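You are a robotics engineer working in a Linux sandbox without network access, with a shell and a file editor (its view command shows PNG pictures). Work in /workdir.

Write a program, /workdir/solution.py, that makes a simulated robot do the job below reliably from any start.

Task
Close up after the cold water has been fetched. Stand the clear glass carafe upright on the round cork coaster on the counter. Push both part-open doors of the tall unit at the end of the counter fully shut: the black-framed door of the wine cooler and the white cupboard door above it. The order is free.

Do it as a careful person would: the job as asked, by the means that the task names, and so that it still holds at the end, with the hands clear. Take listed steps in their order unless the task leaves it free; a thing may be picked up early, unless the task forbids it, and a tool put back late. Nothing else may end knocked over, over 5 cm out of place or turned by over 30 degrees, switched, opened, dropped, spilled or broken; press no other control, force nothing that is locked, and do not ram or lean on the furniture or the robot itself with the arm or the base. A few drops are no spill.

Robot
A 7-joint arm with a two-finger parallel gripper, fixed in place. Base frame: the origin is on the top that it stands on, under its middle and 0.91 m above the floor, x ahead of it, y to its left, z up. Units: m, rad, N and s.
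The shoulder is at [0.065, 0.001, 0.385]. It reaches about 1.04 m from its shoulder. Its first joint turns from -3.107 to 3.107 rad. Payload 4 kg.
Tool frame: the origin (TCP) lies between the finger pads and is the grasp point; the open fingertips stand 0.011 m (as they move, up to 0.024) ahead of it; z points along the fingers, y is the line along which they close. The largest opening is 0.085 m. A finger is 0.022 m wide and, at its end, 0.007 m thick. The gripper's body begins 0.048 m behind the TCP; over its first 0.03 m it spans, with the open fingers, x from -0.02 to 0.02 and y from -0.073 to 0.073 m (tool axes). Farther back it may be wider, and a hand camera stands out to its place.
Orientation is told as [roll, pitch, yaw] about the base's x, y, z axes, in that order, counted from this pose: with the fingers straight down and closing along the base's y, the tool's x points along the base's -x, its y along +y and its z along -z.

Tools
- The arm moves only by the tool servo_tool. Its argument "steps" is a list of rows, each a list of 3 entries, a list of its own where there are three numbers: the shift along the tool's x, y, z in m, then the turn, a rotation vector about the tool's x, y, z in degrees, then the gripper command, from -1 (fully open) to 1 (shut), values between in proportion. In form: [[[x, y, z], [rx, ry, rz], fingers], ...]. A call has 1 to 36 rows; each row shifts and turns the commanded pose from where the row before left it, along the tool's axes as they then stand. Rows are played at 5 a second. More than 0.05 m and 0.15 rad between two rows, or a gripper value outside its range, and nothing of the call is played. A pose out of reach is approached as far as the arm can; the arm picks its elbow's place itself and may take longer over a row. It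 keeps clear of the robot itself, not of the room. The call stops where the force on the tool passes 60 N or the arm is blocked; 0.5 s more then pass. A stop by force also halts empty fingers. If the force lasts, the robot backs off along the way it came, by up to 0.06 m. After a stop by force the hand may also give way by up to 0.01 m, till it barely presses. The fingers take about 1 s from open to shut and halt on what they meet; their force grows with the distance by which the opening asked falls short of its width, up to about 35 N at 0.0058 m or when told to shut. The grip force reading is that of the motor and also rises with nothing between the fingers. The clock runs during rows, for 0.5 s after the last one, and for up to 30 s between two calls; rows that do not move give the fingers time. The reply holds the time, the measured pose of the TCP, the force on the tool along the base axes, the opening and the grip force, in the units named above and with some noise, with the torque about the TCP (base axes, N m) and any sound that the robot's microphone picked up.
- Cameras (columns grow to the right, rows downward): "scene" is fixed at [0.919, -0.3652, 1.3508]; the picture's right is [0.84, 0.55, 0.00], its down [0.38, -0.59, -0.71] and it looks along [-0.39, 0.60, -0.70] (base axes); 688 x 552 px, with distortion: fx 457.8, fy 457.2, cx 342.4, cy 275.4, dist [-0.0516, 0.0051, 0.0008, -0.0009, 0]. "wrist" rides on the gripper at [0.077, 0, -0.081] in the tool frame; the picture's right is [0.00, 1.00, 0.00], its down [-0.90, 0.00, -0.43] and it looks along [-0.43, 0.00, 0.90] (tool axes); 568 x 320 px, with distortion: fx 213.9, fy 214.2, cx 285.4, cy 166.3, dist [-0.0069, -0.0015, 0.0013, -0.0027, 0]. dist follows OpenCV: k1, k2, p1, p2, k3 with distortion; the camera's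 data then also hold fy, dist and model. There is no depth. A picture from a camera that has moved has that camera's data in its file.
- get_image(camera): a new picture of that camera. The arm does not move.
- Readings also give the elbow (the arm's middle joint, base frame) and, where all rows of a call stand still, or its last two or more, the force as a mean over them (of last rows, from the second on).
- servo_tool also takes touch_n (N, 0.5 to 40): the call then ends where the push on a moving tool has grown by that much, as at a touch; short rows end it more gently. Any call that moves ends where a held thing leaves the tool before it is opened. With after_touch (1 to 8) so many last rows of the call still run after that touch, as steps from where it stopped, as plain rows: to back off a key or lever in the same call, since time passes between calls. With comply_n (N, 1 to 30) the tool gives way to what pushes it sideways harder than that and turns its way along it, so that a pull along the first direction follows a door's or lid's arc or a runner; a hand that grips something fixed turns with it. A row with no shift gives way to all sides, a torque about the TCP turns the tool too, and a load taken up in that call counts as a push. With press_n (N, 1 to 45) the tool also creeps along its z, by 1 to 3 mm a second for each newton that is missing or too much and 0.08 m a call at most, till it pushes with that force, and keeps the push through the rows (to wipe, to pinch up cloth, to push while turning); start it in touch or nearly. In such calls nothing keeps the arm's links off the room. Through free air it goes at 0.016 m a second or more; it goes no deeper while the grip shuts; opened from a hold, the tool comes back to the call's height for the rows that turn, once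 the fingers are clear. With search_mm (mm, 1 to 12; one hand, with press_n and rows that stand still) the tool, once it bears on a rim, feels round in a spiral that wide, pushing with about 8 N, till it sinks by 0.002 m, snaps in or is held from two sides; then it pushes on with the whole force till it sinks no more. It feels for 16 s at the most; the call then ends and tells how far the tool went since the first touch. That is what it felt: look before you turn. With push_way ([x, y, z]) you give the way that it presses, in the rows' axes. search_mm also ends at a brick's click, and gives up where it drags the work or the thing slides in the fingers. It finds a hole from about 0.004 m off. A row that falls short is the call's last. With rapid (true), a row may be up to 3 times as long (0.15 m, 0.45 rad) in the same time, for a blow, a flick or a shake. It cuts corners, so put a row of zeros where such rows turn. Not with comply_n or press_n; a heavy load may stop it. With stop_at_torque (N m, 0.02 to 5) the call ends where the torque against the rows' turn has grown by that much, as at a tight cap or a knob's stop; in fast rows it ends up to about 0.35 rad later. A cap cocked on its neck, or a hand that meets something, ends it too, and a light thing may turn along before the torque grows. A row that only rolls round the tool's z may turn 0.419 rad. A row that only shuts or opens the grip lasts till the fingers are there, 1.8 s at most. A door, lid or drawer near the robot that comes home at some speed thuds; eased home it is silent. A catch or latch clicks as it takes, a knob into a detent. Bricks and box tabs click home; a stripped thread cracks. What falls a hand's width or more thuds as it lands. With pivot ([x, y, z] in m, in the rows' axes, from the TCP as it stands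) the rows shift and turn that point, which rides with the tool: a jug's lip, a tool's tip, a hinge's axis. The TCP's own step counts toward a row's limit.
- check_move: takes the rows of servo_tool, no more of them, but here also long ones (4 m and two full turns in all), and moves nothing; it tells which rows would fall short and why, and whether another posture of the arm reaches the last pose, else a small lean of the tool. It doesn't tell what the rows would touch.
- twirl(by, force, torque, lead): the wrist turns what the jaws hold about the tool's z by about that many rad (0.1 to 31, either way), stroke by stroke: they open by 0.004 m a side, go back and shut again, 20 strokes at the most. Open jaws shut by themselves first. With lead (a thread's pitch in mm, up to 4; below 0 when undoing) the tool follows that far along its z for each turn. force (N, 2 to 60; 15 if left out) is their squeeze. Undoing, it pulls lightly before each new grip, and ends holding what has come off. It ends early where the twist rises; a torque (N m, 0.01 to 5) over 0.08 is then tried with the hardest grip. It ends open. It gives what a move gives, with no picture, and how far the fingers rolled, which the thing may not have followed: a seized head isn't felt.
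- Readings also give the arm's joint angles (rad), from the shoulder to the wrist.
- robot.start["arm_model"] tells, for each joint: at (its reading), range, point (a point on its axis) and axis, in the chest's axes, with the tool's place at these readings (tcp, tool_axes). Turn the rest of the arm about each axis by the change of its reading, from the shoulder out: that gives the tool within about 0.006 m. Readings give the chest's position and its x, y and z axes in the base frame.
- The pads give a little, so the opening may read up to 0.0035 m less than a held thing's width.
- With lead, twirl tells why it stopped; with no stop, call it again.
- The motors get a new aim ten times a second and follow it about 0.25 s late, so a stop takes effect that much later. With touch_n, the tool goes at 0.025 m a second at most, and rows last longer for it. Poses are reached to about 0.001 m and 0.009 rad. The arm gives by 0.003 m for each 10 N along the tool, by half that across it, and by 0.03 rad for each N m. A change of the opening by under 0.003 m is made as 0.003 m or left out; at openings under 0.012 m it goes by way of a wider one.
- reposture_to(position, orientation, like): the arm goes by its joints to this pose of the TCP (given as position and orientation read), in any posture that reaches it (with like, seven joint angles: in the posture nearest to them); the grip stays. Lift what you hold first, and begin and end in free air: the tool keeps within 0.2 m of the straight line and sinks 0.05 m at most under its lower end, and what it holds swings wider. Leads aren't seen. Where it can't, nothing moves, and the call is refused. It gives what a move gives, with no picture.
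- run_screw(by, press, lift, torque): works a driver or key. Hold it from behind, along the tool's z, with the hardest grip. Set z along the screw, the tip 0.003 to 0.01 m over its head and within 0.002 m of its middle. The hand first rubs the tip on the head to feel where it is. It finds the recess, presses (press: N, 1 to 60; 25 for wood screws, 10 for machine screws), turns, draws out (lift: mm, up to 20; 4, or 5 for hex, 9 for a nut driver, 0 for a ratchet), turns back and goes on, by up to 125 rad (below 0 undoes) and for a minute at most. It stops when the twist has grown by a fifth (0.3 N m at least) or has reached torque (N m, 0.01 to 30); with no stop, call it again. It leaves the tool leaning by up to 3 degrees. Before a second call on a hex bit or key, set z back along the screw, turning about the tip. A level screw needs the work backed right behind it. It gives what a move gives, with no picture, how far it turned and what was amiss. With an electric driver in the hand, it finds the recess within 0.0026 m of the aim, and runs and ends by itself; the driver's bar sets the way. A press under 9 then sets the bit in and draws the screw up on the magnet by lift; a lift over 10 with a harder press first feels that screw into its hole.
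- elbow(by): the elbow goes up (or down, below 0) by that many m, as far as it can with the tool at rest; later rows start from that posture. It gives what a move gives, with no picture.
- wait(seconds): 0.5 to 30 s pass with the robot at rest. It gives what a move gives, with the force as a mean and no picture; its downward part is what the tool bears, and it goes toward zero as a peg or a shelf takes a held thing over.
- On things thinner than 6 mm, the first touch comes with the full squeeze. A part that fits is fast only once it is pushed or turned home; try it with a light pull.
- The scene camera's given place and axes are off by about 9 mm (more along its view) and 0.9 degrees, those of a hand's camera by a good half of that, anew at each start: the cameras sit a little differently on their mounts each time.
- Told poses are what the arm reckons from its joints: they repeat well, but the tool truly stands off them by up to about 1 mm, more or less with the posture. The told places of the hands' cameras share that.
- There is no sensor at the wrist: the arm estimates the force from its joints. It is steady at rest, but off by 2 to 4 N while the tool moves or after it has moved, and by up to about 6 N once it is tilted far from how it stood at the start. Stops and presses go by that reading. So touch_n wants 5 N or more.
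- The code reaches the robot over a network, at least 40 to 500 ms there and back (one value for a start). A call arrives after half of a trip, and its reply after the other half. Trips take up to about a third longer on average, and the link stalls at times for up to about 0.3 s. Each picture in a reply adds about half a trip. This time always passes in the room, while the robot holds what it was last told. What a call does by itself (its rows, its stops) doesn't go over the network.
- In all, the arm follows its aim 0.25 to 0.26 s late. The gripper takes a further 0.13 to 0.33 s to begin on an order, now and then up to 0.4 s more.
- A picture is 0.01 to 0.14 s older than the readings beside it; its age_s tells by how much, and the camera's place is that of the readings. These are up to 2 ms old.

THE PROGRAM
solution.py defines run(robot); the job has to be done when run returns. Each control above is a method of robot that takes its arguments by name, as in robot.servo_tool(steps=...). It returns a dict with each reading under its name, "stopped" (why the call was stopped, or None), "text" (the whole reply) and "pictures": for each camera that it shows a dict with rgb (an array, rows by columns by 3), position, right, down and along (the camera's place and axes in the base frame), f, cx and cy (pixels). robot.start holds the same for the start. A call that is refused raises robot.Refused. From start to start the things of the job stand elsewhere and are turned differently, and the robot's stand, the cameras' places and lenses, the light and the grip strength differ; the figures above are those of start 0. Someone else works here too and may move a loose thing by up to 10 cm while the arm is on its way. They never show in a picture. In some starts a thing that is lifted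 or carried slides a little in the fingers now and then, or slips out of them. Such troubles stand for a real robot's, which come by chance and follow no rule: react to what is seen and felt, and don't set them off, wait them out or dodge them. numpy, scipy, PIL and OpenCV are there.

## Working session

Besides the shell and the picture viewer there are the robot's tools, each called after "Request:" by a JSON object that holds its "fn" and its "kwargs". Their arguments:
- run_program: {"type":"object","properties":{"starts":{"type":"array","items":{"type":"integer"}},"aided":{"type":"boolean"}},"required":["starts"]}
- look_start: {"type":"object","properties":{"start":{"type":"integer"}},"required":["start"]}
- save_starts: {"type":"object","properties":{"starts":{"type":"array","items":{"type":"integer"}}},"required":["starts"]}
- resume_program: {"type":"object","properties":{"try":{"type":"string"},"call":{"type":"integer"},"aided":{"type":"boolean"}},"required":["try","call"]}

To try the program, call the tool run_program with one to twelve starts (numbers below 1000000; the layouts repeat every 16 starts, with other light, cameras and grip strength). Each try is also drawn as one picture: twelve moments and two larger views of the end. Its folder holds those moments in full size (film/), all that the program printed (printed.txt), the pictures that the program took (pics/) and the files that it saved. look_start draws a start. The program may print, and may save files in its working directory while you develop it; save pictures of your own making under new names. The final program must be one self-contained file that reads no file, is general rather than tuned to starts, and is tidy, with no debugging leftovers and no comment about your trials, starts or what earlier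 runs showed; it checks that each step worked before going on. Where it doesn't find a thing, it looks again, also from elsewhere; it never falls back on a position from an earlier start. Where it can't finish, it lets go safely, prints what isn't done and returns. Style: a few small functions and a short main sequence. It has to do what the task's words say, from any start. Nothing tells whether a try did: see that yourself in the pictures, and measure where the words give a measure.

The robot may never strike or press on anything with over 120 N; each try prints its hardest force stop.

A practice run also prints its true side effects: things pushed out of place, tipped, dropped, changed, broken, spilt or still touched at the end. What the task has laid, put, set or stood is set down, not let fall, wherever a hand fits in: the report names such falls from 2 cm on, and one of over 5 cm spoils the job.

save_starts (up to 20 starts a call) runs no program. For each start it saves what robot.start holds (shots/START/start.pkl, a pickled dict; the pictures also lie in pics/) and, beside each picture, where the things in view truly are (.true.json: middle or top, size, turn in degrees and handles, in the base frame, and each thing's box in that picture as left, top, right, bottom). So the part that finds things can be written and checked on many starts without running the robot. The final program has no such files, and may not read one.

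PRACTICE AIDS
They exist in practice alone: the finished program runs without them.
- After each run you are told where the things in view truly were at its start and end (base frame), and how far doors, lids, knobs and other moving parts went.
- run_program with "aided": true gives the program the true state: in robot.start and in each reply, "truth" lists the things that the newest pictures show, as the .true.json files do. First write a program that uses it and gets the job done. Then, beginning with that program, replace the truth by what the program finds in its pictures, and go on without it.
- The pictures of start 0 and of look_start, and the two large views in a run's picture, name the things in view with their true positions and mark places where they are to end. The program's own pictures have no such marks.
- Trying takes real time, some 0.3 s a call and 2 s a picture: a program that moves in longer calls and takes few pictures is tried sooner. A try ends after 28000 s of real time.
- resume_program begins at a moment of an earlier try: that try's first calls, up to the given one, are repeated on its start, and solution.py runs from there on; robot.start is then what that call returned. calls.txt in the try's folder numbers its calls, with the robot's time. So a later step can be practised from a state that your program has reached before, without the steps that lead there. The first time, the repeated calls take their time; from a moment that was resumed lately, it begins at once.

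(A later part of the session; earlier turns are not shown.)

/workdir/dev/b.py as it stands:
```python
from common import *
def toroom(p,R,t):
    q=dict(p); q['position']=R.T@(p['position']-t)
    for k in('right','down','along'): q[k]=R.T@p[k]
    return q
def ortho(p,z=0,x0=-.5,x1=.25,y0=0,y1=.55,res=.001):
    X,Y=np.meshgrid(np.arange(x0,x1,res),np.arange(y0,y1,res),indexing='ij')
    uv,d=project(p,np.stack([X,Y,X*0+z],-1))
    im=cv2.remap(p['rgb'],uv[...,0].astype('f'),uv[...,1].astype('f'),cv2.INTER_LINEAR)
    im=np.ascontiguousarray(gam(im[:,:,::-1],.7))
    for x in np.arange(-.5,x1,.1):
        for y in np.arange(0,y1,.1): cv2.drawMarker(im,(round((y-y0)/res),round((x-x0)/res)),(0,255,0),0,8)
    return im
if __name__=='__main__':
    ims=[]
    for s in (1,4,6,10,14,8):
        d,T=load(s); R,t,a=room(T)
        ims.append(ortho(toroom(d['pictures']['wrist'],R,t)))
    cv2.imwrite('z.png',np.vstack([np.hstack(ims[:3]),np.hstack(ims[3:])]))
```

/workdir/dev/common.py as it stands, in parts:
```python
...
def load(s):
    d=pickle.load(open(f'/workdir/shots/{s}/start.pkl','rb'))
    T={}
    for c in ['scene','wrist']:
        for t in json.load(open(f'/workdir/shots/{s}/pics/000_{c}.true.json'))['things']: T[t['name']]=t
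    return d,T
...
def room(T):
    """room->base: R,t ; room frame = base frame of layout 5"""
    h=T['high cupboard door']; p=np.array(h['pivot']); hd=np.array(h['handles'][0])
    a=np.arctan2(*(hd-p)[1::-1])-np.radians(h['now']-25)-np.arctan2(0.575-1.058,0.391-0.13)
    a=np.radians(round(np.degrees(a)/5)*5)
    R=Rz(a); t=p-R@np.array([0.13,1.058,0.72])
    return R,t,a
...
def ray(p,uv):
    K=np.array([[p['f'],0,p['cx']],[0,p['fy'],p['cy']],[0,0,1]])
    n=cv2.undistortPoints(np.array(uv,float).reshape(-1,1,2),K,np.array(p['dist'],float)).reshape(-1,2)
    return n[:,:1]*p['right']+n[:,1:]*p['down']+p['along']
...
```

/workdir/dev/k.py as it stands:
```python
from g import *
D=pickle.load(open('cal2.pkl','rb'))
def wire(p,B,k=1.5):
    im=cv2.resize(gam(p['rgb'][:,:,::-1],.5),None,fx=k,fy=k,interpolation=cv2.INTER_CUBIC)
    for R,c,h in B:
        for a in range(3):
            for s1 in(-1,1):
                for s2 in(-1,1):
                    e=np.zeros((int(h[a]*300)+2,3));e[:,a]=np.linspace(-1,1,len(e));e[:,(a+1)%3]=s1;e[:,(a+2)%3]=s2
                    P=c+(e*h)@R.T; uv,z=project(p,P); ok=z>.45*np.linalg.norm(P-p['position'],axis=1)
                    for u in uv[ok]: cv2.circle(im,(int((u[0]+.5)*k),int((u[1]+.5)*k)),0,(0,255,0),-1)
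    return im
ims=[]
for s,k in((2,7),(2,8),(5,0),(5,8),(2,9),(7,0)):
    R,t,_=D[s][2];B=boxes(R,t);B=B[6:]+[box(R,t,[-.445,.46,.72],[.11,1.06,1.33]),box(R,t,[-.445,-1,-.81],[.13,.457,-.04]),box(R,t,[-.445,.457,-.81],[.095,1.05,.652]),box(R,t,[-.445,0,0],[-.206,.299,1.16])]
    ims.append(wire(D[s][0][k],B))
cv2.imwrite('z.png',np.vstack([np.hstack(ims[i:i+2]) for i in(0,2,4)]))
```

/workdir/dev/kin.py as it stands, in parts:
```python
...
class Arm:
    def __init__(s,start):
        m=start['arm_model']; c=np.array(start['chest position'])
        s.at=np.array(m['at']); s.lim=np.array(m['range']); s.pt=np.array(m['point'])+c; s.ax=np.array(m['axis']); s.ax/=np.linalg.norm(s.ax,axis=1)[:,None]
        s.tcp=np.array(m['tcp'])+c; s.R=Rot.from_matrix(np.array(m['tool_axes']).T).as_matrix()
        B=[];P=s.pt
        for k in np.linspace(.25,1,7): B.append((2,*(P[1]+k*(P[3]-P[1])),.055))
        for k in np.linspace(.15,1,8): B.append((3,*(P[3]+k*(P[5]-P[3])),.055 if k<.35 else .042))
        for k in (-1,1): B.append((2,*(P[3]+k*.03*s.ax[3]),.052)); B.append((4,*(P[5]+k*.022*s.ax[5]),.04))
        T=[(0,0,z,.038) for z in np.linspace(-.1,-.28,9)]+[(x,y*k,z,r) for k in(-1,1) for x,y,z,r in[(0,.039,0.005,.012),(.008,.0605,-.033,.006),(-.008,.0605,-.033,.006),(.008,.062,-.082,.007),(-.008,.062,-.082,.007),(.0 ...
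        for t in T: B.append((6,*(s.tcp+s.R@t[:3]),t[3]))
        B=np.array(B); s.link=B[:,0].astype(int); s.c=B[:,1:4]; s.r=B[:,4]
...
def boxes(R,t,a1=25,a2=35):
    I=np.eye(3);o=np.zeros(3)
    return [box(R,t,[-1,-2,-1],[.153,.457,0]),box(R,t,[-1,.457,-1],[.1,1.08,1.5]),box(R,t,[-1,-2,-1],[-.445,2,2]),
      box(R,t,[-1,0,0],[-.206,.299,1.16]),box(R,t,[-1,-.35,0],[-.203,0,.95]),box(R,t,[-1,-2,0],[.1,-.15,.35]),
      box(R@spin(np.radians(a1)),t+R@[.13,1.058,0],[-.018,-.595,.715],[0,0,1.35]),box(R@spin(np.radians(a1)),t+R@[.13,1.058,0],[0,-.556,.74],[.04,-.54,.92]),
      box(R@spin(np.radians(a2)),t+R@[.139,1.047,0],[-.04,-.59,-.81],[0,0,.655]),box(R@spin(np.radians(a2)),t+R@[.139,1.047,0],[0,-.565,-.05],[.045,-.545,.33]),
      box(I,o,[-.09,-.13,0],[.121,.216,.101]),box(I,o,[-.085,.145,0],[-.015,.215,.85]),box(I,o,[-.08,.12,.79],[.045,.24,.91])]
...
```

View /workdir/dev/z.png

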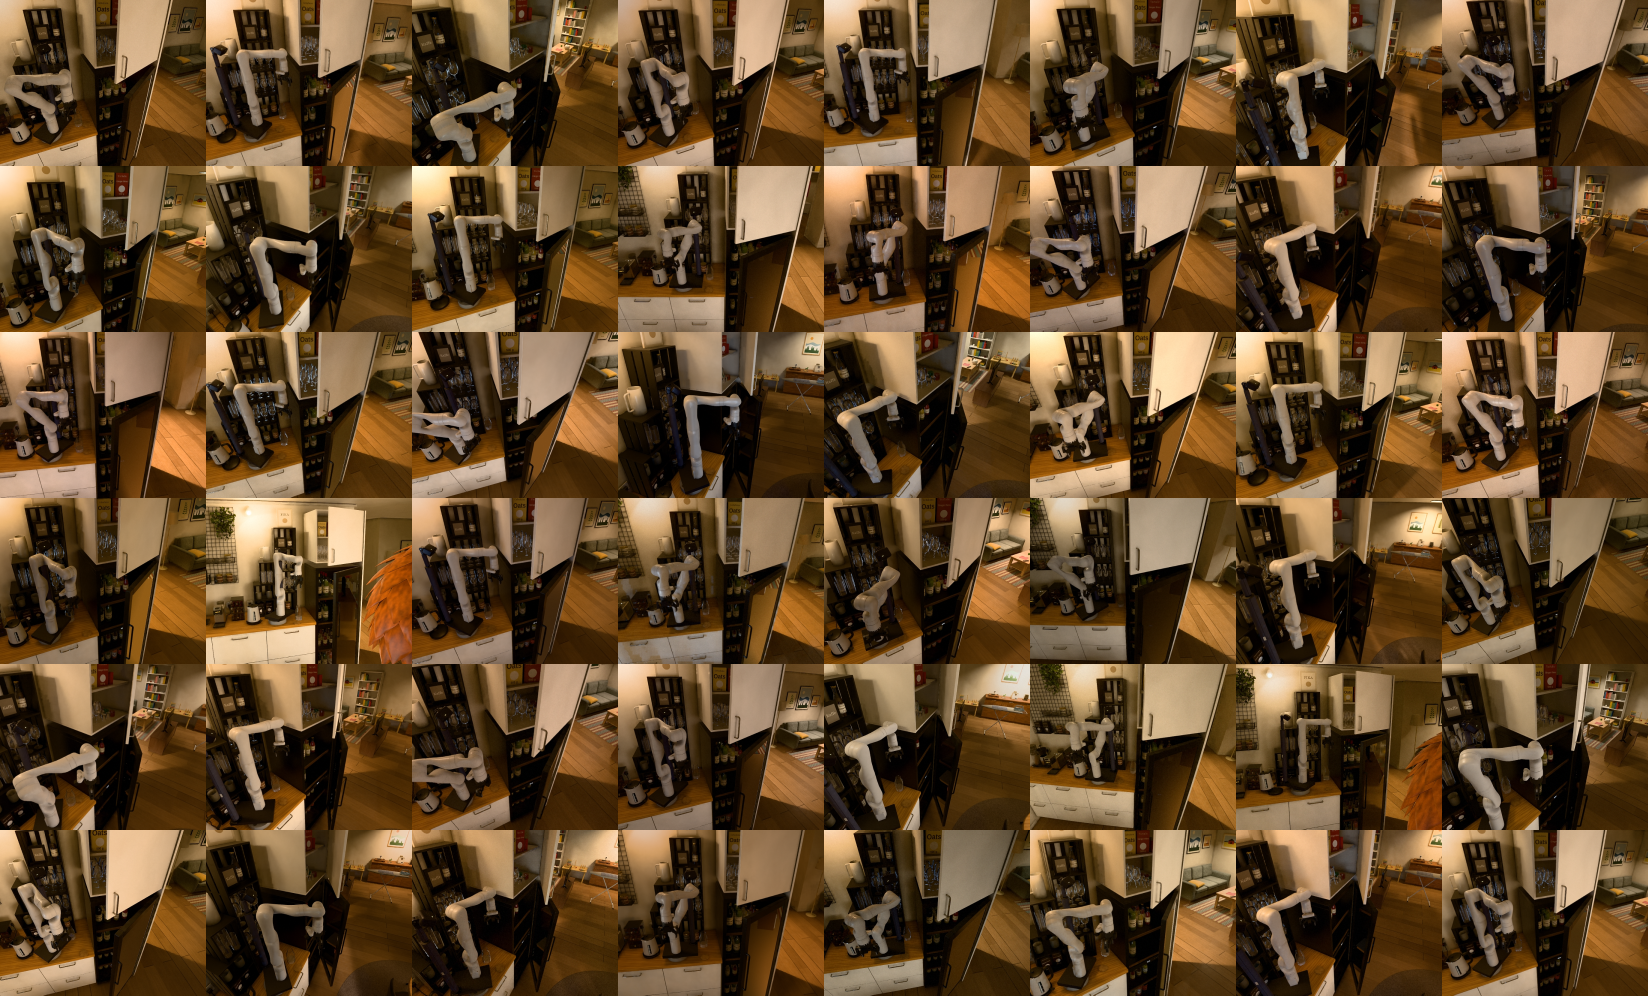

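```bash
cd /workdir/dev; rm z.png; sed -i 's/(5,8)/(5,7)/' k.py; python3 k.py
```

```text
(no output)
```

View /workdir/dev/z.png

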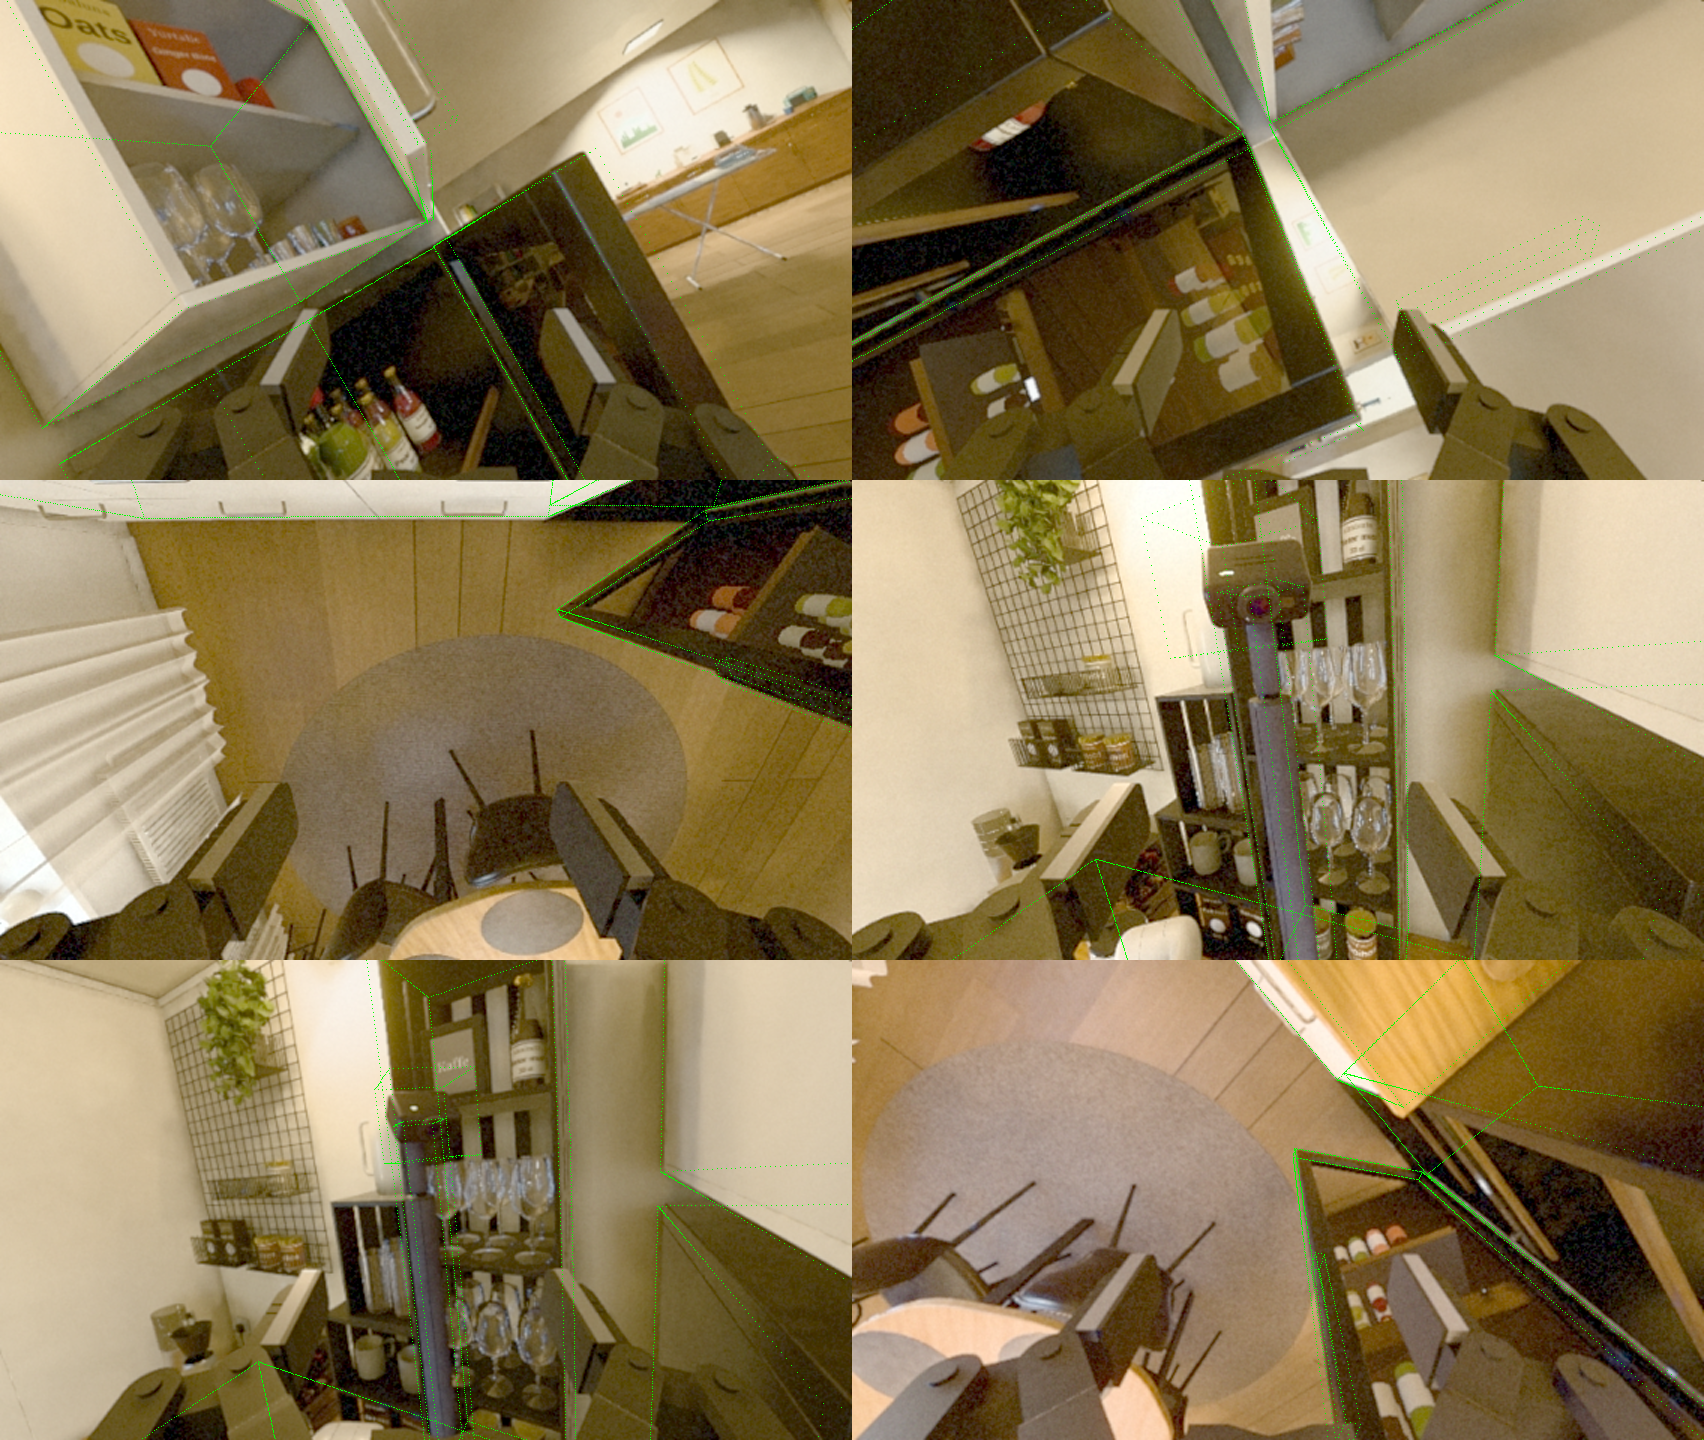

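```bash
cd /workdir/dev; python3 - <<'E'
from g import *
D=pickle.load(open('cal2.pkl','rb'))
def tri(obs):
    A=np.zeros((3,3));b=np.zeros(3);L=[]
    for s,k,uv in obs:
        p=D[s][0][k];r=ray(p,uv)[0];r/=np.linalg.norm(r);M=np.eye(3)-np.outer(r,r);A+=M;b+=M@p['position'];L.append((M,p['position']))
    X=np.linalg.solve(A,b);return X.round(3),[round(float(np.linalg.norm(M@(X-o))),3) for M,o in L]
f=lambda *a:np.array(a)/1.5
print('step',tri([(5,7,f(416,220)),(2,9,f(418,238))]))
print('head',tri([(5,7,f(404,100)),(2,9,f(418,157))]))
p=D[5][0][7]
for uv in ((352,68),(447,58),(458,130),(358,145)):
    r=ray(p,f(*uv))[0]; print([(p['position']+r*(x-p['position'][0])/r[0]).round(3) for x in(-.04,.02)])
for s,k,uv in((5,1,(378,140)),(2,1,(183,121)),(2,2,(411,202)),(2,3,(249,296))):
    p=D[s][0][k];r=ray(p,uv)[0]; print((p['position']+r*(.108-p['position'][2])/r[2]).round(3))
E
mkdir -p parts; cat > parts/1_model.py <<'E'
"""Push the wine cooler and cupboard doors shut and stand the carafe on the coaster.

All places are in the room frame: its origin is the corner where the counter's front
edge meets the tall unit, x points out into the room, y along the counter towards the
unit and z up. The constants are sizes of the furniture and of the robot. Where the
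robot stands, how far the doors are open and where carafe and coaster are is measured.
"""
from collections import namedtuple

import cv2
import numpy as np
from scipy.ndimage import map_coordinates
from scipy.optimize import least_squares
from scipy.spatial import cKDTree
from scipy.spatial.transform import Rotation

Door = namedtuple("Door", "name hinge leaf handle push_heights")
DOORS = (
    Door("wine cooler door", (-0.011, 0.590, 0), ((-0.045, -0.585, -0.81), (0, 0, 0.652)),
         ((0, -0.565, -0.05), (0.045, -0.545, 0.33)), (0.42, 0.61)),
    Door("cupboard door", (-0.020, 0.601, 0), ((-0.018, -0.595, 0.72), (0, 0, 1.33)),
         ((0, -0.556, 0.74), (0.04, -0.54, 0.92)), (0.75, 1.0)),
)
FURNITURE = (                                       # boxes as (low corner, high corner)
    ((-1, -3, -1), (0.015, 0, 0)),                  # counter with its handles
    ((-1, 0, -1), (-0.04, 0.63, 1.5)),              # tall unit
    ((-1, -3, -1), (-0.595, 1, 3)),                 # wall
    ((-1, -0.47, 0), (-0.356, -0.158, 1.4)),        # high crate shelf
    ((-1, -0.85, 0), (-0.356, -0.47, 0.95)),        # low crate shelves and jug
    ((-1, -3, 0), (-0.05, -0.6, 0.36)),             # kettle and appliances
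)
WORKTOP = ((-0.6, -0.4, 0), (0, 0, 0.19))           # room that the carafe may take up
PLATE = ((-0.09, -0.13, 0), (0.121, 0.216, 0.101))  # the robot's stand, in its base frame
MAST_HEAD = ((-0.075, 0.13, 0.8), (0.035, 0.22, 0.895))
POSTS = (((-0.053, 0.174), 0.85, 0.03), ((0.06, 0), 0.39, 0.07))  # place, height, radius

CARAFE_RADIUS, RIM_RADIUS, RIM_HEIGHT = 0.043, 0.0263, 0.186
COASTER_RADIUS, COASTER_HEIGHT = 0.0445, 0.007
WIDE, AROUND_NECK, SHUT = 0.085, 0.07, 0.0          # finger openings
CARRY_HEIGHT = 0.03
CAMERA_PLACE = np.array([0.077, 0, -0.081])         # wrist camera, in the tool frame
CAMERA_AXES = np.array([[0, 1, 0], [-0.9022, 0, -0.4313], [-0.4313, 0, 0.9022]]).T
FINGERS_DOWN = np.diag([-1.0, 1, -1])
OUT, ALONG, UP = np.eye(3)

rng = np.random.default_rng(0)
norm = np.linalg.norm


class Trouble(Exception):
    """A step did not work out."""


# ---------------------------------------------------------------- geometry

def turn(angle, axis=UP):
    """Rotation matrices about one axis, for any array of angles."""
    cross = np.cross(np.eye(3), axis)
    angle = np.asarray(angle, float)[..., None, None]
    return np.eye(3) + np.sin(angle) * cross + (1 - np.cos(angle)) * (cross @ cross)


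def apply(axes, vectors):
    return np.einsum("...ij,...j->...i", axes, vectors)


def unit(vectors):
    return vectors / (norm(vectors, axis=-1, keepdims=True) + 1e-12)


def box_distance(points, boxes):
    """Distance from each point to the nearest of some boxes."""
    columns = np.ascontiguousarray(np.moveaxis(points, -1, 0))
    squares = [sum((c - np.clip(c, a, b)) ** 2 for c, a, b in zip(columns, *box)) for box in boxes]
    return np.sqrt(np.min(squares, axis=0))


def hand_balls(opening):
    """Balls (x, y, z, radius) that cover the hand; the first two are the fingertips."""
    ahead = np.sqrt(0.0575 ** 2 - (opening / 2 - 0.0057) ** 2) - 0.044
    pairs = [(0, opening / 2 + 0.004, ahead, 0.012),
             (0.087, 0.005, -0.092, 0.016), (0.056, 0.032, -0.155, 0.017),
             (-0.044, 0.009, -0.09, 0.008), (-0.044, 0.009, -0.112, 0.008)]
    for x in (-0.008, 0.008):
        pairs += [(x, opening / 2 + 0.0255, ahead - 0.039, 0.006), (x, 0.062, ahead - 0.087, 0.007)]
    body = [(0, 0, z, 0.038) for z in np.linspace(-0.1, -0.28, 8)] + [(0, 0, -0.055, 0.022)]
    return np.array([(x, side * y, z, r) for x, y, z, r in pairs for side in (-1, 1)] + body)


class Kitchen:
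    """What has been measured of the room: the robot's stand, the doors, the camera mounts."""

    def __init__(self):
        self.stand = np.zeros(3)                    # x, y and heading of the base frame
        self.mounts = {"wrist": np.zeros(6), "scene": np.zeros(6)}
        self.angles = {}
        self.pictures = []

    def base(self):
        return self.stand * (1, 1, 0), turn(self.stand[2])

    def distance(self, points, boxes=(), angles=None):
        """Distance from points to the furniture, the doors, the stand and further boxes."""
        origin, axes = self.base()
        local = (points - origin) @ axes
        found = [box_distance(points, FURNITURE + boxes), box_distance(local, (PLATE, MAST_HEAD))]
        for place, height, radius in POSTS:
            found.append(box_distance(local, [((*place, 0), (*place, height))]) - radius)
        for door, angle in {**self.angles, **(angles or {})}.items():
            local = apply(turn(-angle), points - door.hinge)
            found.append(box_distance(local, (door.leaf, door.handle)))
        return np.min(found, axis=0)


class Arm:
    """Kinematics in the room frame; a posture is seven joint angles, in arrays of any shape."""

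    def __init__(self, start, kitchen):
        model, chest = start["arm_model"], np.array(start["chest position"])
        self.kitchen = kitchen
        self.at = np.array(model["at"])
        self.low, self.high = (np.array(model["range"]) + (0.1, -0.1)).T
        self.points = model["point"] + chest
        self.axes = unit(np.array(model["axis"]))
        self.tcp = model["tcp"] + chest
        self.tool = Rotation.from_matrix(np.transpose(model["tool_axes"])).as_matrix()
        shoulder, elbow, wrist = self.points[[1, 3, 5]]
        balls = [(2, p, 0.058) for p in np.linspace(shoulder, elbow, 9)[4:]]
        balls += [(2, elbow + side * self.axes[3], 0.058) for side in (-0.03, 0.03)]
        balls += zip([3] * 7, np.linspace(elbow, wrist, 9)[1:8], np.linspace(0.058, 0.042, 7))
        balls += [(4, wrist + side * self.axes[5], 0.04) for side in (-0.02, 0.02)]
        self.links, self.centres, self.radii = map(np.array, zip(*balls))

    def frames(self, postures):
        """How each link is turned and shifted from where the model has it."""
        shift, axes = self.kitchen.base()
        turns, shifts = [], []
        for i, (point, axis) in enumerate(zip(self.points, self.axes)):
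            joint = axes @ point + shift
            axes = axes @ turn(postures[..., i] - self.at[i], axis)
            shift = joint - axes @ point
            turns.append(axes)
            shifts.append(shift)
        return np.stack(turns, -3), np.stack(shifts, -2)

    def pose(self, postures):
        return self.pose_and_jacobian(postures)[:2]

    def pose_and_jacobian(self, postures):
        turns, shifts = self.frames(postures)
        place = turns[..., 6, :, :] @ self.tcp + shifts[..., 6, :]
        axes = apply(turns, self.axes)
        levers = place[..., None, :] - apply(turns, self.points) - shifts
        jacobian = np.concatenate([np.cross(axes, levers), axes], -1).swapaxes(-1, -2)
        return place, turns[..., 6, :, :] @ self.tool, jacobian

    @staticmethod
    def least_motion(jacobian, twist):
        square = jacobian @ jacobian.swapaxes(-1, -2) + 1e-6 * np.eye(6)
        return (jacobian.swapaxes(-1, -2) @ np.linalg.solve(square, twist[..., None]))[..., 0]

    def solve(self, postures, places, axes, rounds):
        """Move postures to tool poses as the robot does; also tells which of them arrive."""
        for _ in range(rounds):
            place, tool, jacobian = self.pose_and_jacobian(postures)
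            spin = np.cross(tool, axes, axis=-2).sum(-1) / 2
            step = self.least_motion(jacobian, np.concatenate([places - place, spin], -1))
            size = norm(step, axis=-1)
            postures = postures + step / np.maximum(1, size / 0.6)[..., None]
        return postures, (size < 0.01) & (norm(tool - axes, axis=(-2, -1)) < 0.1)

    def postures_for(self, places, axes):
        """A random posture for each pose that has one, and the indices of those poses."""
        seeds = rng.uniform(self.low, self.high, (len(places), 7))
        postures, arrived = self.solve(seeds, places, axes, 25)
        postures = (postures + np.pi) % (2 * np.pi) - np.pi
        chosen = np.flatnonzero(arrived & self.within_range(postures))
        return postures[chosen], chosen

    def trace(self, postures, places, axes):
        """The postures along tool paths (path, step, ...), and which paths can be followed."""
        steps, possible = [], np.ones(len(places), bool)
        for i in range(places.shape[1]):
            postures, arrived = self.solve(postures, places[:, i], axes[:, i], 3)
            possible &= arrived
            steps.append(postures)
        return np.stack(steps, 1), possible

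    def within_range(self, postures, spare=0.0):
        return ((postures > self.low - spare) & (postures < self.high + spare)).all(-1)

    def clearance(self, postures, opening, boxes=(), angles=None):
        """Free room round the arm, negative for postures that cannot be used.

        With angles, those doors are being pushed and the fingertips do not count.
        """
        hand = hand_balls(opening)[2 if angles else 0:]
        turns, shifts = self.frames(postures)
        place, tool, jacobian = self.pose_and_jacobian(postures)
        limbs = apply(turns[..., self.links, :, :], self.centres) + shifts[..., self.links, :]
        fingers = place[..., None, :] + hand[:, :3] @ tool.swapaxes(-1, -2)
        gaps = self.kitchen.distance(np.concatenate([limbs, fingers], -2), boxes, angles)
        room = (gaps - np.r_[self.radii, hand[:, 3]]).min(-1)
        own = (norm(fingers - limbs[..., :1, :], axis=-1) - hand[:, 3] - 0.09).min(-1)
        agile = np.linalg.det(jacobian @ jacobian.swapaxes(-1, -2)) > 0.015 ** 2
        return np.where(agile & self.within_range(postures, 0.03), np.minimum(room, own), -1.0)
E
cat > parts/3_plan.py <<'E'


# ---------------------------------------------------------------- planning

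def grow(arm, tree, aims, is_free, steps):
    """Extend a tree of paths towards aims, moving the joints as the robot's servo would."""
    ends = np.array([path[-1] for path in tree])
    parents = cKDTree(ends).query(aims)[1]
    paths = [list(tree[i]) for i in parents]
    live, postures = np.arange(len(aims)), ends[parents]
    for _ in range(steps):
        jacobian = arm.pose_and_jacobian(postures)[2]
        step = arm.least_motion(jacobian, apply(jacobian, aims[live] - postures))
        size = norm(step, axis=-1)
        postures = postures + step / np.maximum(1, size / 0.06)[:, None]
        going = (size > 0.005) & is_free(postures)
        live, postures = live[going], postures[going]
        if not len(live):
            break
        for i, posture in zip(live, postures):
            paths[i].append(posture)
    tree += [path[:end] for path, i in zip(paths, parents) for end in range(len(path), len(tree[i]), -10)]
    return paths


def plan_route(arm, posture, goals, opening):
    """Postures that lead to one of the goals, clear of the room and above the worktop."""
    def room(postures):
        return arm.clearance(postures, opening, (WORKTOP,))

    ends = np.vstack([posture, goals])
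    near_ends, room_at_ends = cKDTree(ends), room(ends)

    def is_free(postures, slack=0.0):
        away, end = near_ends.query(postures)
        wanted = room_at_ends[end] - 0.002 - 0.2 * abs(room_at_ends[end]) + 0.02 * np.maximum(away - 0.6, 0)
        return room(postures) > np.minimum(wanted, 0.03) * (1 - slack)

    ours, theirs = [[posture]], [[goal] for goal in goals]
    for round_ in range(60):
        if round_:
            for tree in (ours, theirs):
                aims = [tree[i][-1] for i in rng.integers(len(tree), size=60)] + rng.normal(0, 0.7, (60, 7))
                aims[:20] = rng.uniform(arm.low, arm.high, (20, 7))
                grow(arm, tree, aims, is_free, 20)
            aims = np.array([ours[i][-1] for i in rng.integers(len(ours), size=40)])
            grow(arm, theirs, aims, is_free, 60)
        tails = [theirs[i] for i in rng.permutation(len(theirs))[:150]]
        heads = grow(arm, ours, np.array([tail[-1] for tail in tails]), is_free, 130)
        joined = [head + tail[::-1] for head, tail in zip(heads, tails) if norm(head[-1] - tail[-1]) < 0.2]
        for route in map(np.array, sorted(joined, key=len)[:12]):
            (traced,), (possible,) = arm.trace(posture[None], *arm.pose(route[None]))
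            if possible and norm(traced[-1] - route[-1]) < 0.1 and is_free(traced, 0.25).all():
                return traced
    raise Trouble("no clear way for the arm")


def roomiest(postures, room, enough, least):
    """Those postures that have enough room, or else nearly the most."""
    if not len(room) or room.max() < least:
        raise Trouble("no room for the arm")
    return postures[room >= min(enough, 0.75 * room.max())]


def viewing_postures(arm, eye, target, count=1500):
    """Postures that put the wrist camera near eye, with target above the fingers in the picture."""
    eyes = eye + rng.uniform(-0.02, 0.02, (count, 3))
    along = unit(target - eyes)
    right = unit(np.cross(along, rng.normal(size=(count, 3))))
    axes = np.stack([right, np.cross(along, right), along], -1) @ turn(-0.2, OUT) @ CAMERA_AXES.T
    postures, _ = arm.postures_for(eyes - axes @ CAMERA_PLACE, axes)
    return roomiest(postures, arm.clearance(postures, WIDE, (WORKTOP,)), 0.04, 0.02)


def fingertip_reach(axes, direction):
    """From the TCP to the corner of the shut fingertips that leads in a direction."""
    lead = np.tanh(5 * apply(axes.swapaxes(-1, -2), direction))
    return apply(axes, lead * (0.01, 0.007, 0) + (0, 0, 0.024))


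def push_paths(door, angles, heights, first, swing):
    """Tool paths that keep the fingertips by a door's free edge while the hand swings round."""
    axes = turn(np.outer(swing, np.linspace(0, 1, len(angles)))) @ first[:, None]
    spots = door.hinge + turn(angles) @ (0, door.leaf[0][1] + 0.022, 0) + heights[:, None, None] * UP
    return spots - fingertip_reach(axes, turn(angles) @ -OUT), axes


def push_room(arm, door, angles, postures, places, axes):
    traced, possible = arm.trace(postures, places, axes)
    room = arm.clearance(traced, SHUT, (WORKTOP,), {door: angles[:, None]}).min(1)
    return np.where(possible, room, -1.0)


def swing_to_face(first):
    """Random turns about the vertical that leave the fingers pointing at the shut door."""
    heading = np.arctan2(first[:, 1, 2], first[:, 0, 2]) % (2 * np.pi)
    return rng.uniform(2.5, 3.1, len(first)) - heading


def pushing_postures(arm, door, angles, count=4000):
    """Postures from which the fingertips can follow a door through those angles."""
    heading = np.pi / 2 + angles[0] + rng.uniform(-0.5, 1.2, count)
    first = turn(heading) @ turn(rng.uniform(0.6, 1.8, count), ALONG) @ turn(rng.uniform(-np.pi, np.pi, count))
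    places, axes = push_paths(door, angles, rng.uniform(*door.push_heights, count), first, swing_to_face(first))
    postures, chosen = arm.postures_for(places[:, 0], first)
    room = push_room(arm, door, angles, postures, places[chosen], axes[chosen])
    return roomiest(postures, room, 0.015, 0.002)


def plan_push(arm, posture, door, angles, count=30):
    """The best tool path for pushing a door from the present posture."""
    place, tool = arm.pose(posture)
    first = np.tile(tool, (count, 1, 1))
    places, axes = push_paths(door, angles, np.full(count, place[2]), first, swing_to_face(first))
    room = push_room(arm, door, angles, np.tile(posture, (count, 1)), places, axes)
    if room.max() < 0:
        raise Trouble("no room to push")
    best = np.argmax(np.minimum(room, 0.01) - 0.005 * axes[:, -1, 0, 2])
    return places[best], axes[best]


def grip_place(rim, axes):
    """Where the TCP goes so that the pads lie on the neck, above the carafe's shoulder."""
    return rim - (0.012 + 0.006 * axes[..., 2, 2, None]) * UP


def hover_offset(axes):
    """From the grip to a place where the hand is above the carafe and sees its rim."""
    lean = np.maximum(axes[..., 2, 0, None], 0)
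    return (0.075 + 0.035 * lean) * UP + 0.1 * np.maximum(lean - 0.25, 0) * OUT


def hovering_postures(arm, rim, count=3000):
    """Postures above the carafe, the grips below them, and the room on the way between."""
    axes = turn(rng.uniform(-np.pi, np.pi, 20000)) @ turn(rng.uniform(-0.45, 1.57, 20000), ALONG) @ FINGERS_DOWN
    hand = np.vstack([hand_balls(AROUND_NECK), (0, 0, -0.31, 0.05)])
    balls = grip_place(rim, axes)[:, None] + hand[:, :3] @ axes.swapaxes(1, 2)
    axes = roomiest(axes, (arm.kitchen.distance(balls) - hand[:, 3]).min(1), 0.015, 0.002)
    axes = axes[rng.integers(len(axes), size=count)]
    grips = grip_place(rim, axes)
    places = np.linspace(grips + hover_offset(axes), grips, 5, axis=1)
    postures, chosen = arm.postures_for(places[:, 0], axes)
    traced, possible = arm.trace(postures, places[chosen], np.repeat(axes[chosen, None], 5, 1))
    room = np.where(possible, arm.clearance(traced, AROUND_NECK).min(1), -1.0)
    best = np.argsort(-room)[:min(150, np.count_nonzero(room > 0.002))]
    return traced[best, 0], traced[best, -1], room[best]


def carry_paths(arm, grips, foot, goals):
    """Random tool paths that take the upright carafe from its foot to above the goals.

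    Returns places, axes and the room on the way, setting down and leaving included.
    """
    count = len(grips)
    place, tool = arm.pose(grips)
    lifted = np.tile(foot * (1, 1, 0) + CARRY_HEIGHT * UP, (count, 1))
    above = goals * (1, 1, 0) + CARRY_HEIGHT * UP
    drawn = lifted + rng.uniform(0, 0.7, (count, 1)) * np.maximum(above - lifted, 0.03) * OUT
    midway = (drawn + above) / 2 + rng.normal(0, 0.03, (count, 3)) * (1, 1, 0)
    swing = rng.normal(0, 0.9, count)
    left = goals + hover_offset(tool)
    corners = [np.c_[spot, share * swing] for spot, share in
               ((lifted, 0), (drawn, 0), (midway, 0.5), (above, 1), (goals, 1), (left, 1))]
    legs = [np.linspace(a, b, n + 1, axis=1)[:, 1:] for a, b, n in zip(corners, corners[1:], (8, 8, 8, 1, 3))]
    path = np.concatenate([corners[0][:, None]] + legs, 1)
    places, axes = path[..., :3] + (place - foot)[:, None], turn(path[..., 3]) @ tool[:, None]
    traced, possible = arm.trace(grips, places, axes)
    glass = arm.kitchen.distance(path[:, :-3, :3] + 0.07 * UP) - CARAFE_RADIUS
    cramped = np.minimum(glass[:, :1], 0.015) + 0 * glass
    cramped[:, 10:] = np.minimum(glass[:, -1:], 0.015)
    possible &= (glass > cramped - 0.001).all(1)
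    room = np.where(possible[:, None], arm.clearance(traced, AROUND_NECK), -1.0)
    return places[:, :-4], axes[:, :-4], room


def free_spots(coaster, count):
    """Random places on the open part of the counter, beside the coaster."""
    spots = rng.uniform((-0.28, -0.16, 0), (-0.08, -0.08, 0), (2000, 3))
    away = norm(spots - coaster, axis=1)
    return rng.choice(spots[away >= min(0.11, away.max())], count)


def goal_choices(coaster, count):
    """Where to take the carafe: onto the coaster, or else to where it can be gripped anew."""
    return np.tile(coaster, (count, 1)), free_spots(coaster, count)


def gripping_postures(arm, foot, rim, coaster, count=1200):
    """Postures above the carafe from which it can be gripped and carried."""
    hovers, grips, room = hovering_postures(arm, rim)
    if not len(room):
        raise Trouble("no room to grip the carafe")
    tries = np.arange(count) % len(room)
    for goals in goal_choices(coaster, count):
        carried = np.full(len(room), -1.0)
        np.maximum.at(carried, tries, carry_paths(arm, grips[tries], foot, goals)[2].min(1))
        carried = np.minimum(room, carried)
        if carried.max() > min(0.008, 0.7 * room.max()):
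            break
    return roomiest(hovers, carried, 0.02, 0.002)


def plan_carry(arm, grip, foot, coaster, count=400):
    """The best tool path for the carafe from a grip, and the place where it will stand."""
    needed = min(0.005, 0.6 * arm.clearance(grip, AROUND_NECK))
    for goals in goal_choices(coaster, count):
        places, axes, room = carry_paths(arm, np.tile(grip, (count, 1)), foot, goals)
        effort = norm(np.diff(places, axis=1), axis=2).sum(1) + 0.1 * norm(axes[:, -1] - axes[:, 0], axis=(1, 2))
        room = np.minimum(room, 0.025)
        best = np.argmax(3 * room.min(1) + room.mean(1) - 0.01 * effort)
        if room[best].min() > needed:
            return places[best], axes[best], goals[best]
    raise Trouble("no clear way for the carafe")
E
cat > t_plan.py <<'E'
import sys,time
from common import load,room as room_
exec(open('parts/1_model.py').read()+open('parts/3_plan.py').read())
O=np.array([.15,.457,0])
def setup(s):
    d,T=load(s);R,t,a=room_(T);k=Kitchen();k.stand=np.r_[(R.T@-t-O)[:2],-a];k.angles={DOORS[0]:np.radians(35),DOORS[1]:np.radians(25)}
    f=lambda n:(R.T@(T[n]['centre']-t)-O)*(1,1,0)
    return d,k,Arm(d,k),f('soda carafe'),f('cork coaster')+.007*UP
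if __name__=='__main__':
  for s in map(int,sys.argv[1:]):
    d,k,arm,foot,co=setup(s);q=np.array(d['joint angles']);out=[]
    def go(name,f,w):
        global q
        t=time.time();G=f();t1=time.time();r=plan_route(arm,q,G,w);q=r[-1];out.append('%s g%d n%d c%.3f %.0f+%.0fs'%(name,len(G),len(r),arm.clearance(r,w).min(),t1-t,time.time()-t1))
    try:
        go('v1',lambda:viewing_postures(arm,np.array([.08,-.12,.5]),np.array([-.22,-.11,0])),WIDE)
        go('v2',lambda:viewing_postures(arm,np.array([-.12,-.11,.43]),np.array([-.28,-.1,0])),WIDE)
        for door in DOORS:
            A=np.linspace(k.angles[door]+.1,0,20)
            go(door.name[:4],lambda:pushing_postures(arm,door,A),SHUT)
            P,X=plan_push(arm,q,door,A);out.append('room %.3f z %.2f'%(push_room(arm,door,A,q[None],P[None],X[None])[0],P[0,2]));q=arm.trace(q[None],P[None],X[None])[0][0,-4];k.angles[door]=0
        go('hover',lambda:gripping_postures(arm,foot,foot+RIM_HEIGHT*UP,co),AROUND_NECK)
        p,X=arm.pose(q);g=arm.solve(q,grip_place(foot+RIM_HEIGHT*UP,X),X,5)[0]
        P,Xs,goal=plan_carry(arm,g,foot,co);out.append('pitch %.0f grip %.3f carry %.3f direct %s'%(np.degrees(np.arcsin(X[2,0])),arm.clearance(g,AROUND_NECK),arm.clearance(arm.trace(g[None],P[None],Xs[None])[0],AROUND_NECK).min(),goal[2]>0))
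    except Trouble as e: out.append('TROUBLE '+str(e))
    print(s,' | '.join(out),flush=True)
E
export OMP_NUM_THREADS=1 OPENBLAS_NUM_THREADS=1; (python3 t_plan.py 0 1 2 3 4 > o1 2>&1 & python3 t_plan.py 5 6 7 11 12 > o2 2>&1; wait; cat o1 o2)
```

```text
step (array([-0.056,  0.167,  0.725]), [0.0, 0.0])
head (array([-0.043,  0.178,  0.858]), [0.001, 0.001])
[array([-0.04 ,  0.121,  0.901]), array([0.02 , 0.163, 0.881])]
[array([-0.04 ,  0.232,  0.886]), array([0.02 , 0.253, 0.87 ])]
[array([-0.04 ,  0.237,  0.82 ]), array([0.02 , 0.257, 0.815])]
[array([-0.04 ,  0.112,  0.82 ]), array([0.02 , 0.155, 0.816])]
[-0.05   0.17   0.108]
[-0.051  0.164  0.108]
[-0.053  0.171  0.108]
[-0.058  0.172  0.108]
0 v1 g432 n23 c0.076 0+1s | v2 g239 n39 c0.032 0+1s | wine g69 n95 c0.032 1+2s | room 0.016 z 0.45 | cupb g45 n63 c0.020 1+1s | room 0.010 z 0.82 | hover g76 n73 c0.032 3+1s | pitch 57 grip 0.069 carry 0.025 direct True
1 v1 g369 n33 c0.031 0+1s | v2 g241 n23 c0.030 0+0s | wine g15 n71 c0.031 1+0s | room 0.017 z 0.53 | cupb g13 n118 c0.021 1+1s | room 0.012 z 0.78 | hover g138 n68 c0.027 3+1s | pitch 54 grip 0.035 carry 0.035 direct True
2 v1 g395 n24 c0.078 0+1s | v2 g204 n68 c0.068 0+1s | wine g58 n63 c0.032 1+0s | room 0.019 z 0.58 | cupb g38 n72 c0.020 1+0s | room 0.010 z 0.84 | hover g57 n191 c0.004 3+3s | pitch -11 grip 0.006 carry 0.006 direct True
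3 v1 g402 n71 c0.052 0+1s | v2 g232 n47 c0.048 0+1s | wine g72 n94 c0.032 1+1s | room 0.015 z 0.58 | cupb g29 n133 c0.025 1+1s | room 0.010 z 0.78 | hover g96 n144 c0.005 5+3s | pitch -7 grip 0.008 carry 0.008 direct False
4 v1 g402 n45 c0.031 0+0s | v2 g247 n42 c0.060 0+1s | wine g5 n105 c0.039 1+1s | room 0.018 z 0.50 | cupb g8 n155 c0.024 1+4s | room 0.019 z 0.72 | hover g41 n146 c0.021 3+2s | pitch -23 grip 0.021 carry 0.021 direct True
5 v1 g274 n104 c0.017 0+1s | v2 g88 n157 c0.037 0+1s | wine g34 n45 c0.040 1+1s | room 0.017 z 0.43 | cupb g27 n53 c0.020 1+1s | room 0.016 z 0.89 | hover g36 n189 c0.013 3+1s | pitch -14 grip 0.017 carry 0.017 direct True
6 v1 g351 n84 c0.033 0+1s | v2 g258 n19 c0.078 0+0s | wine g8 n144 c0.030 1+8s | room 0.014 z 0.47 | cupb g12 n101 c0.022 1+1s | room 0.016 z 0.76 | hover g144 n122 c0.011 3+1s | pitch 68 grip 0.011 carry 0.011 direct True
7 v1 g413 n42 c0.055 0+1s | v2 g177 n50 c0.043 0+1s | wine g79 n109 c0.042 1+1s | room 0.018 z 0.59 | cupb g32 n31 c0.018 1+1s | room 0.011 z 0.86 | hover g15 n185 c0.004 3+5s | pitch -7 grip 0.008 carry 0.008 direct True
11 v1 g276 n112 c0.014 0+1s | v2 g95 n134 c0.033 0+3s | wine g53 n78 c0.030 1+6s | room 0.016 z 0.62 | cupb g29 n108 c0.015 1+1s | room 0.010 z 0.80 | hover g100 n154 c0.029 2+3s | pitch -25 grip 0.032 carry 0.029 direct True
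12 v1 g324 n95 c0.019 0+1s | v2 g28 n109 c0.030 0+1s | wine g68 n85 c0.047 1+0s | room 0.020 z 0.45 | cupb g35 n143 c0.024 1+2s | room 0.010 z 0.89 | hover g8 n185 c0.011 3+2s | pitch -24 grip 0.020 carry 0.014 direct False
```

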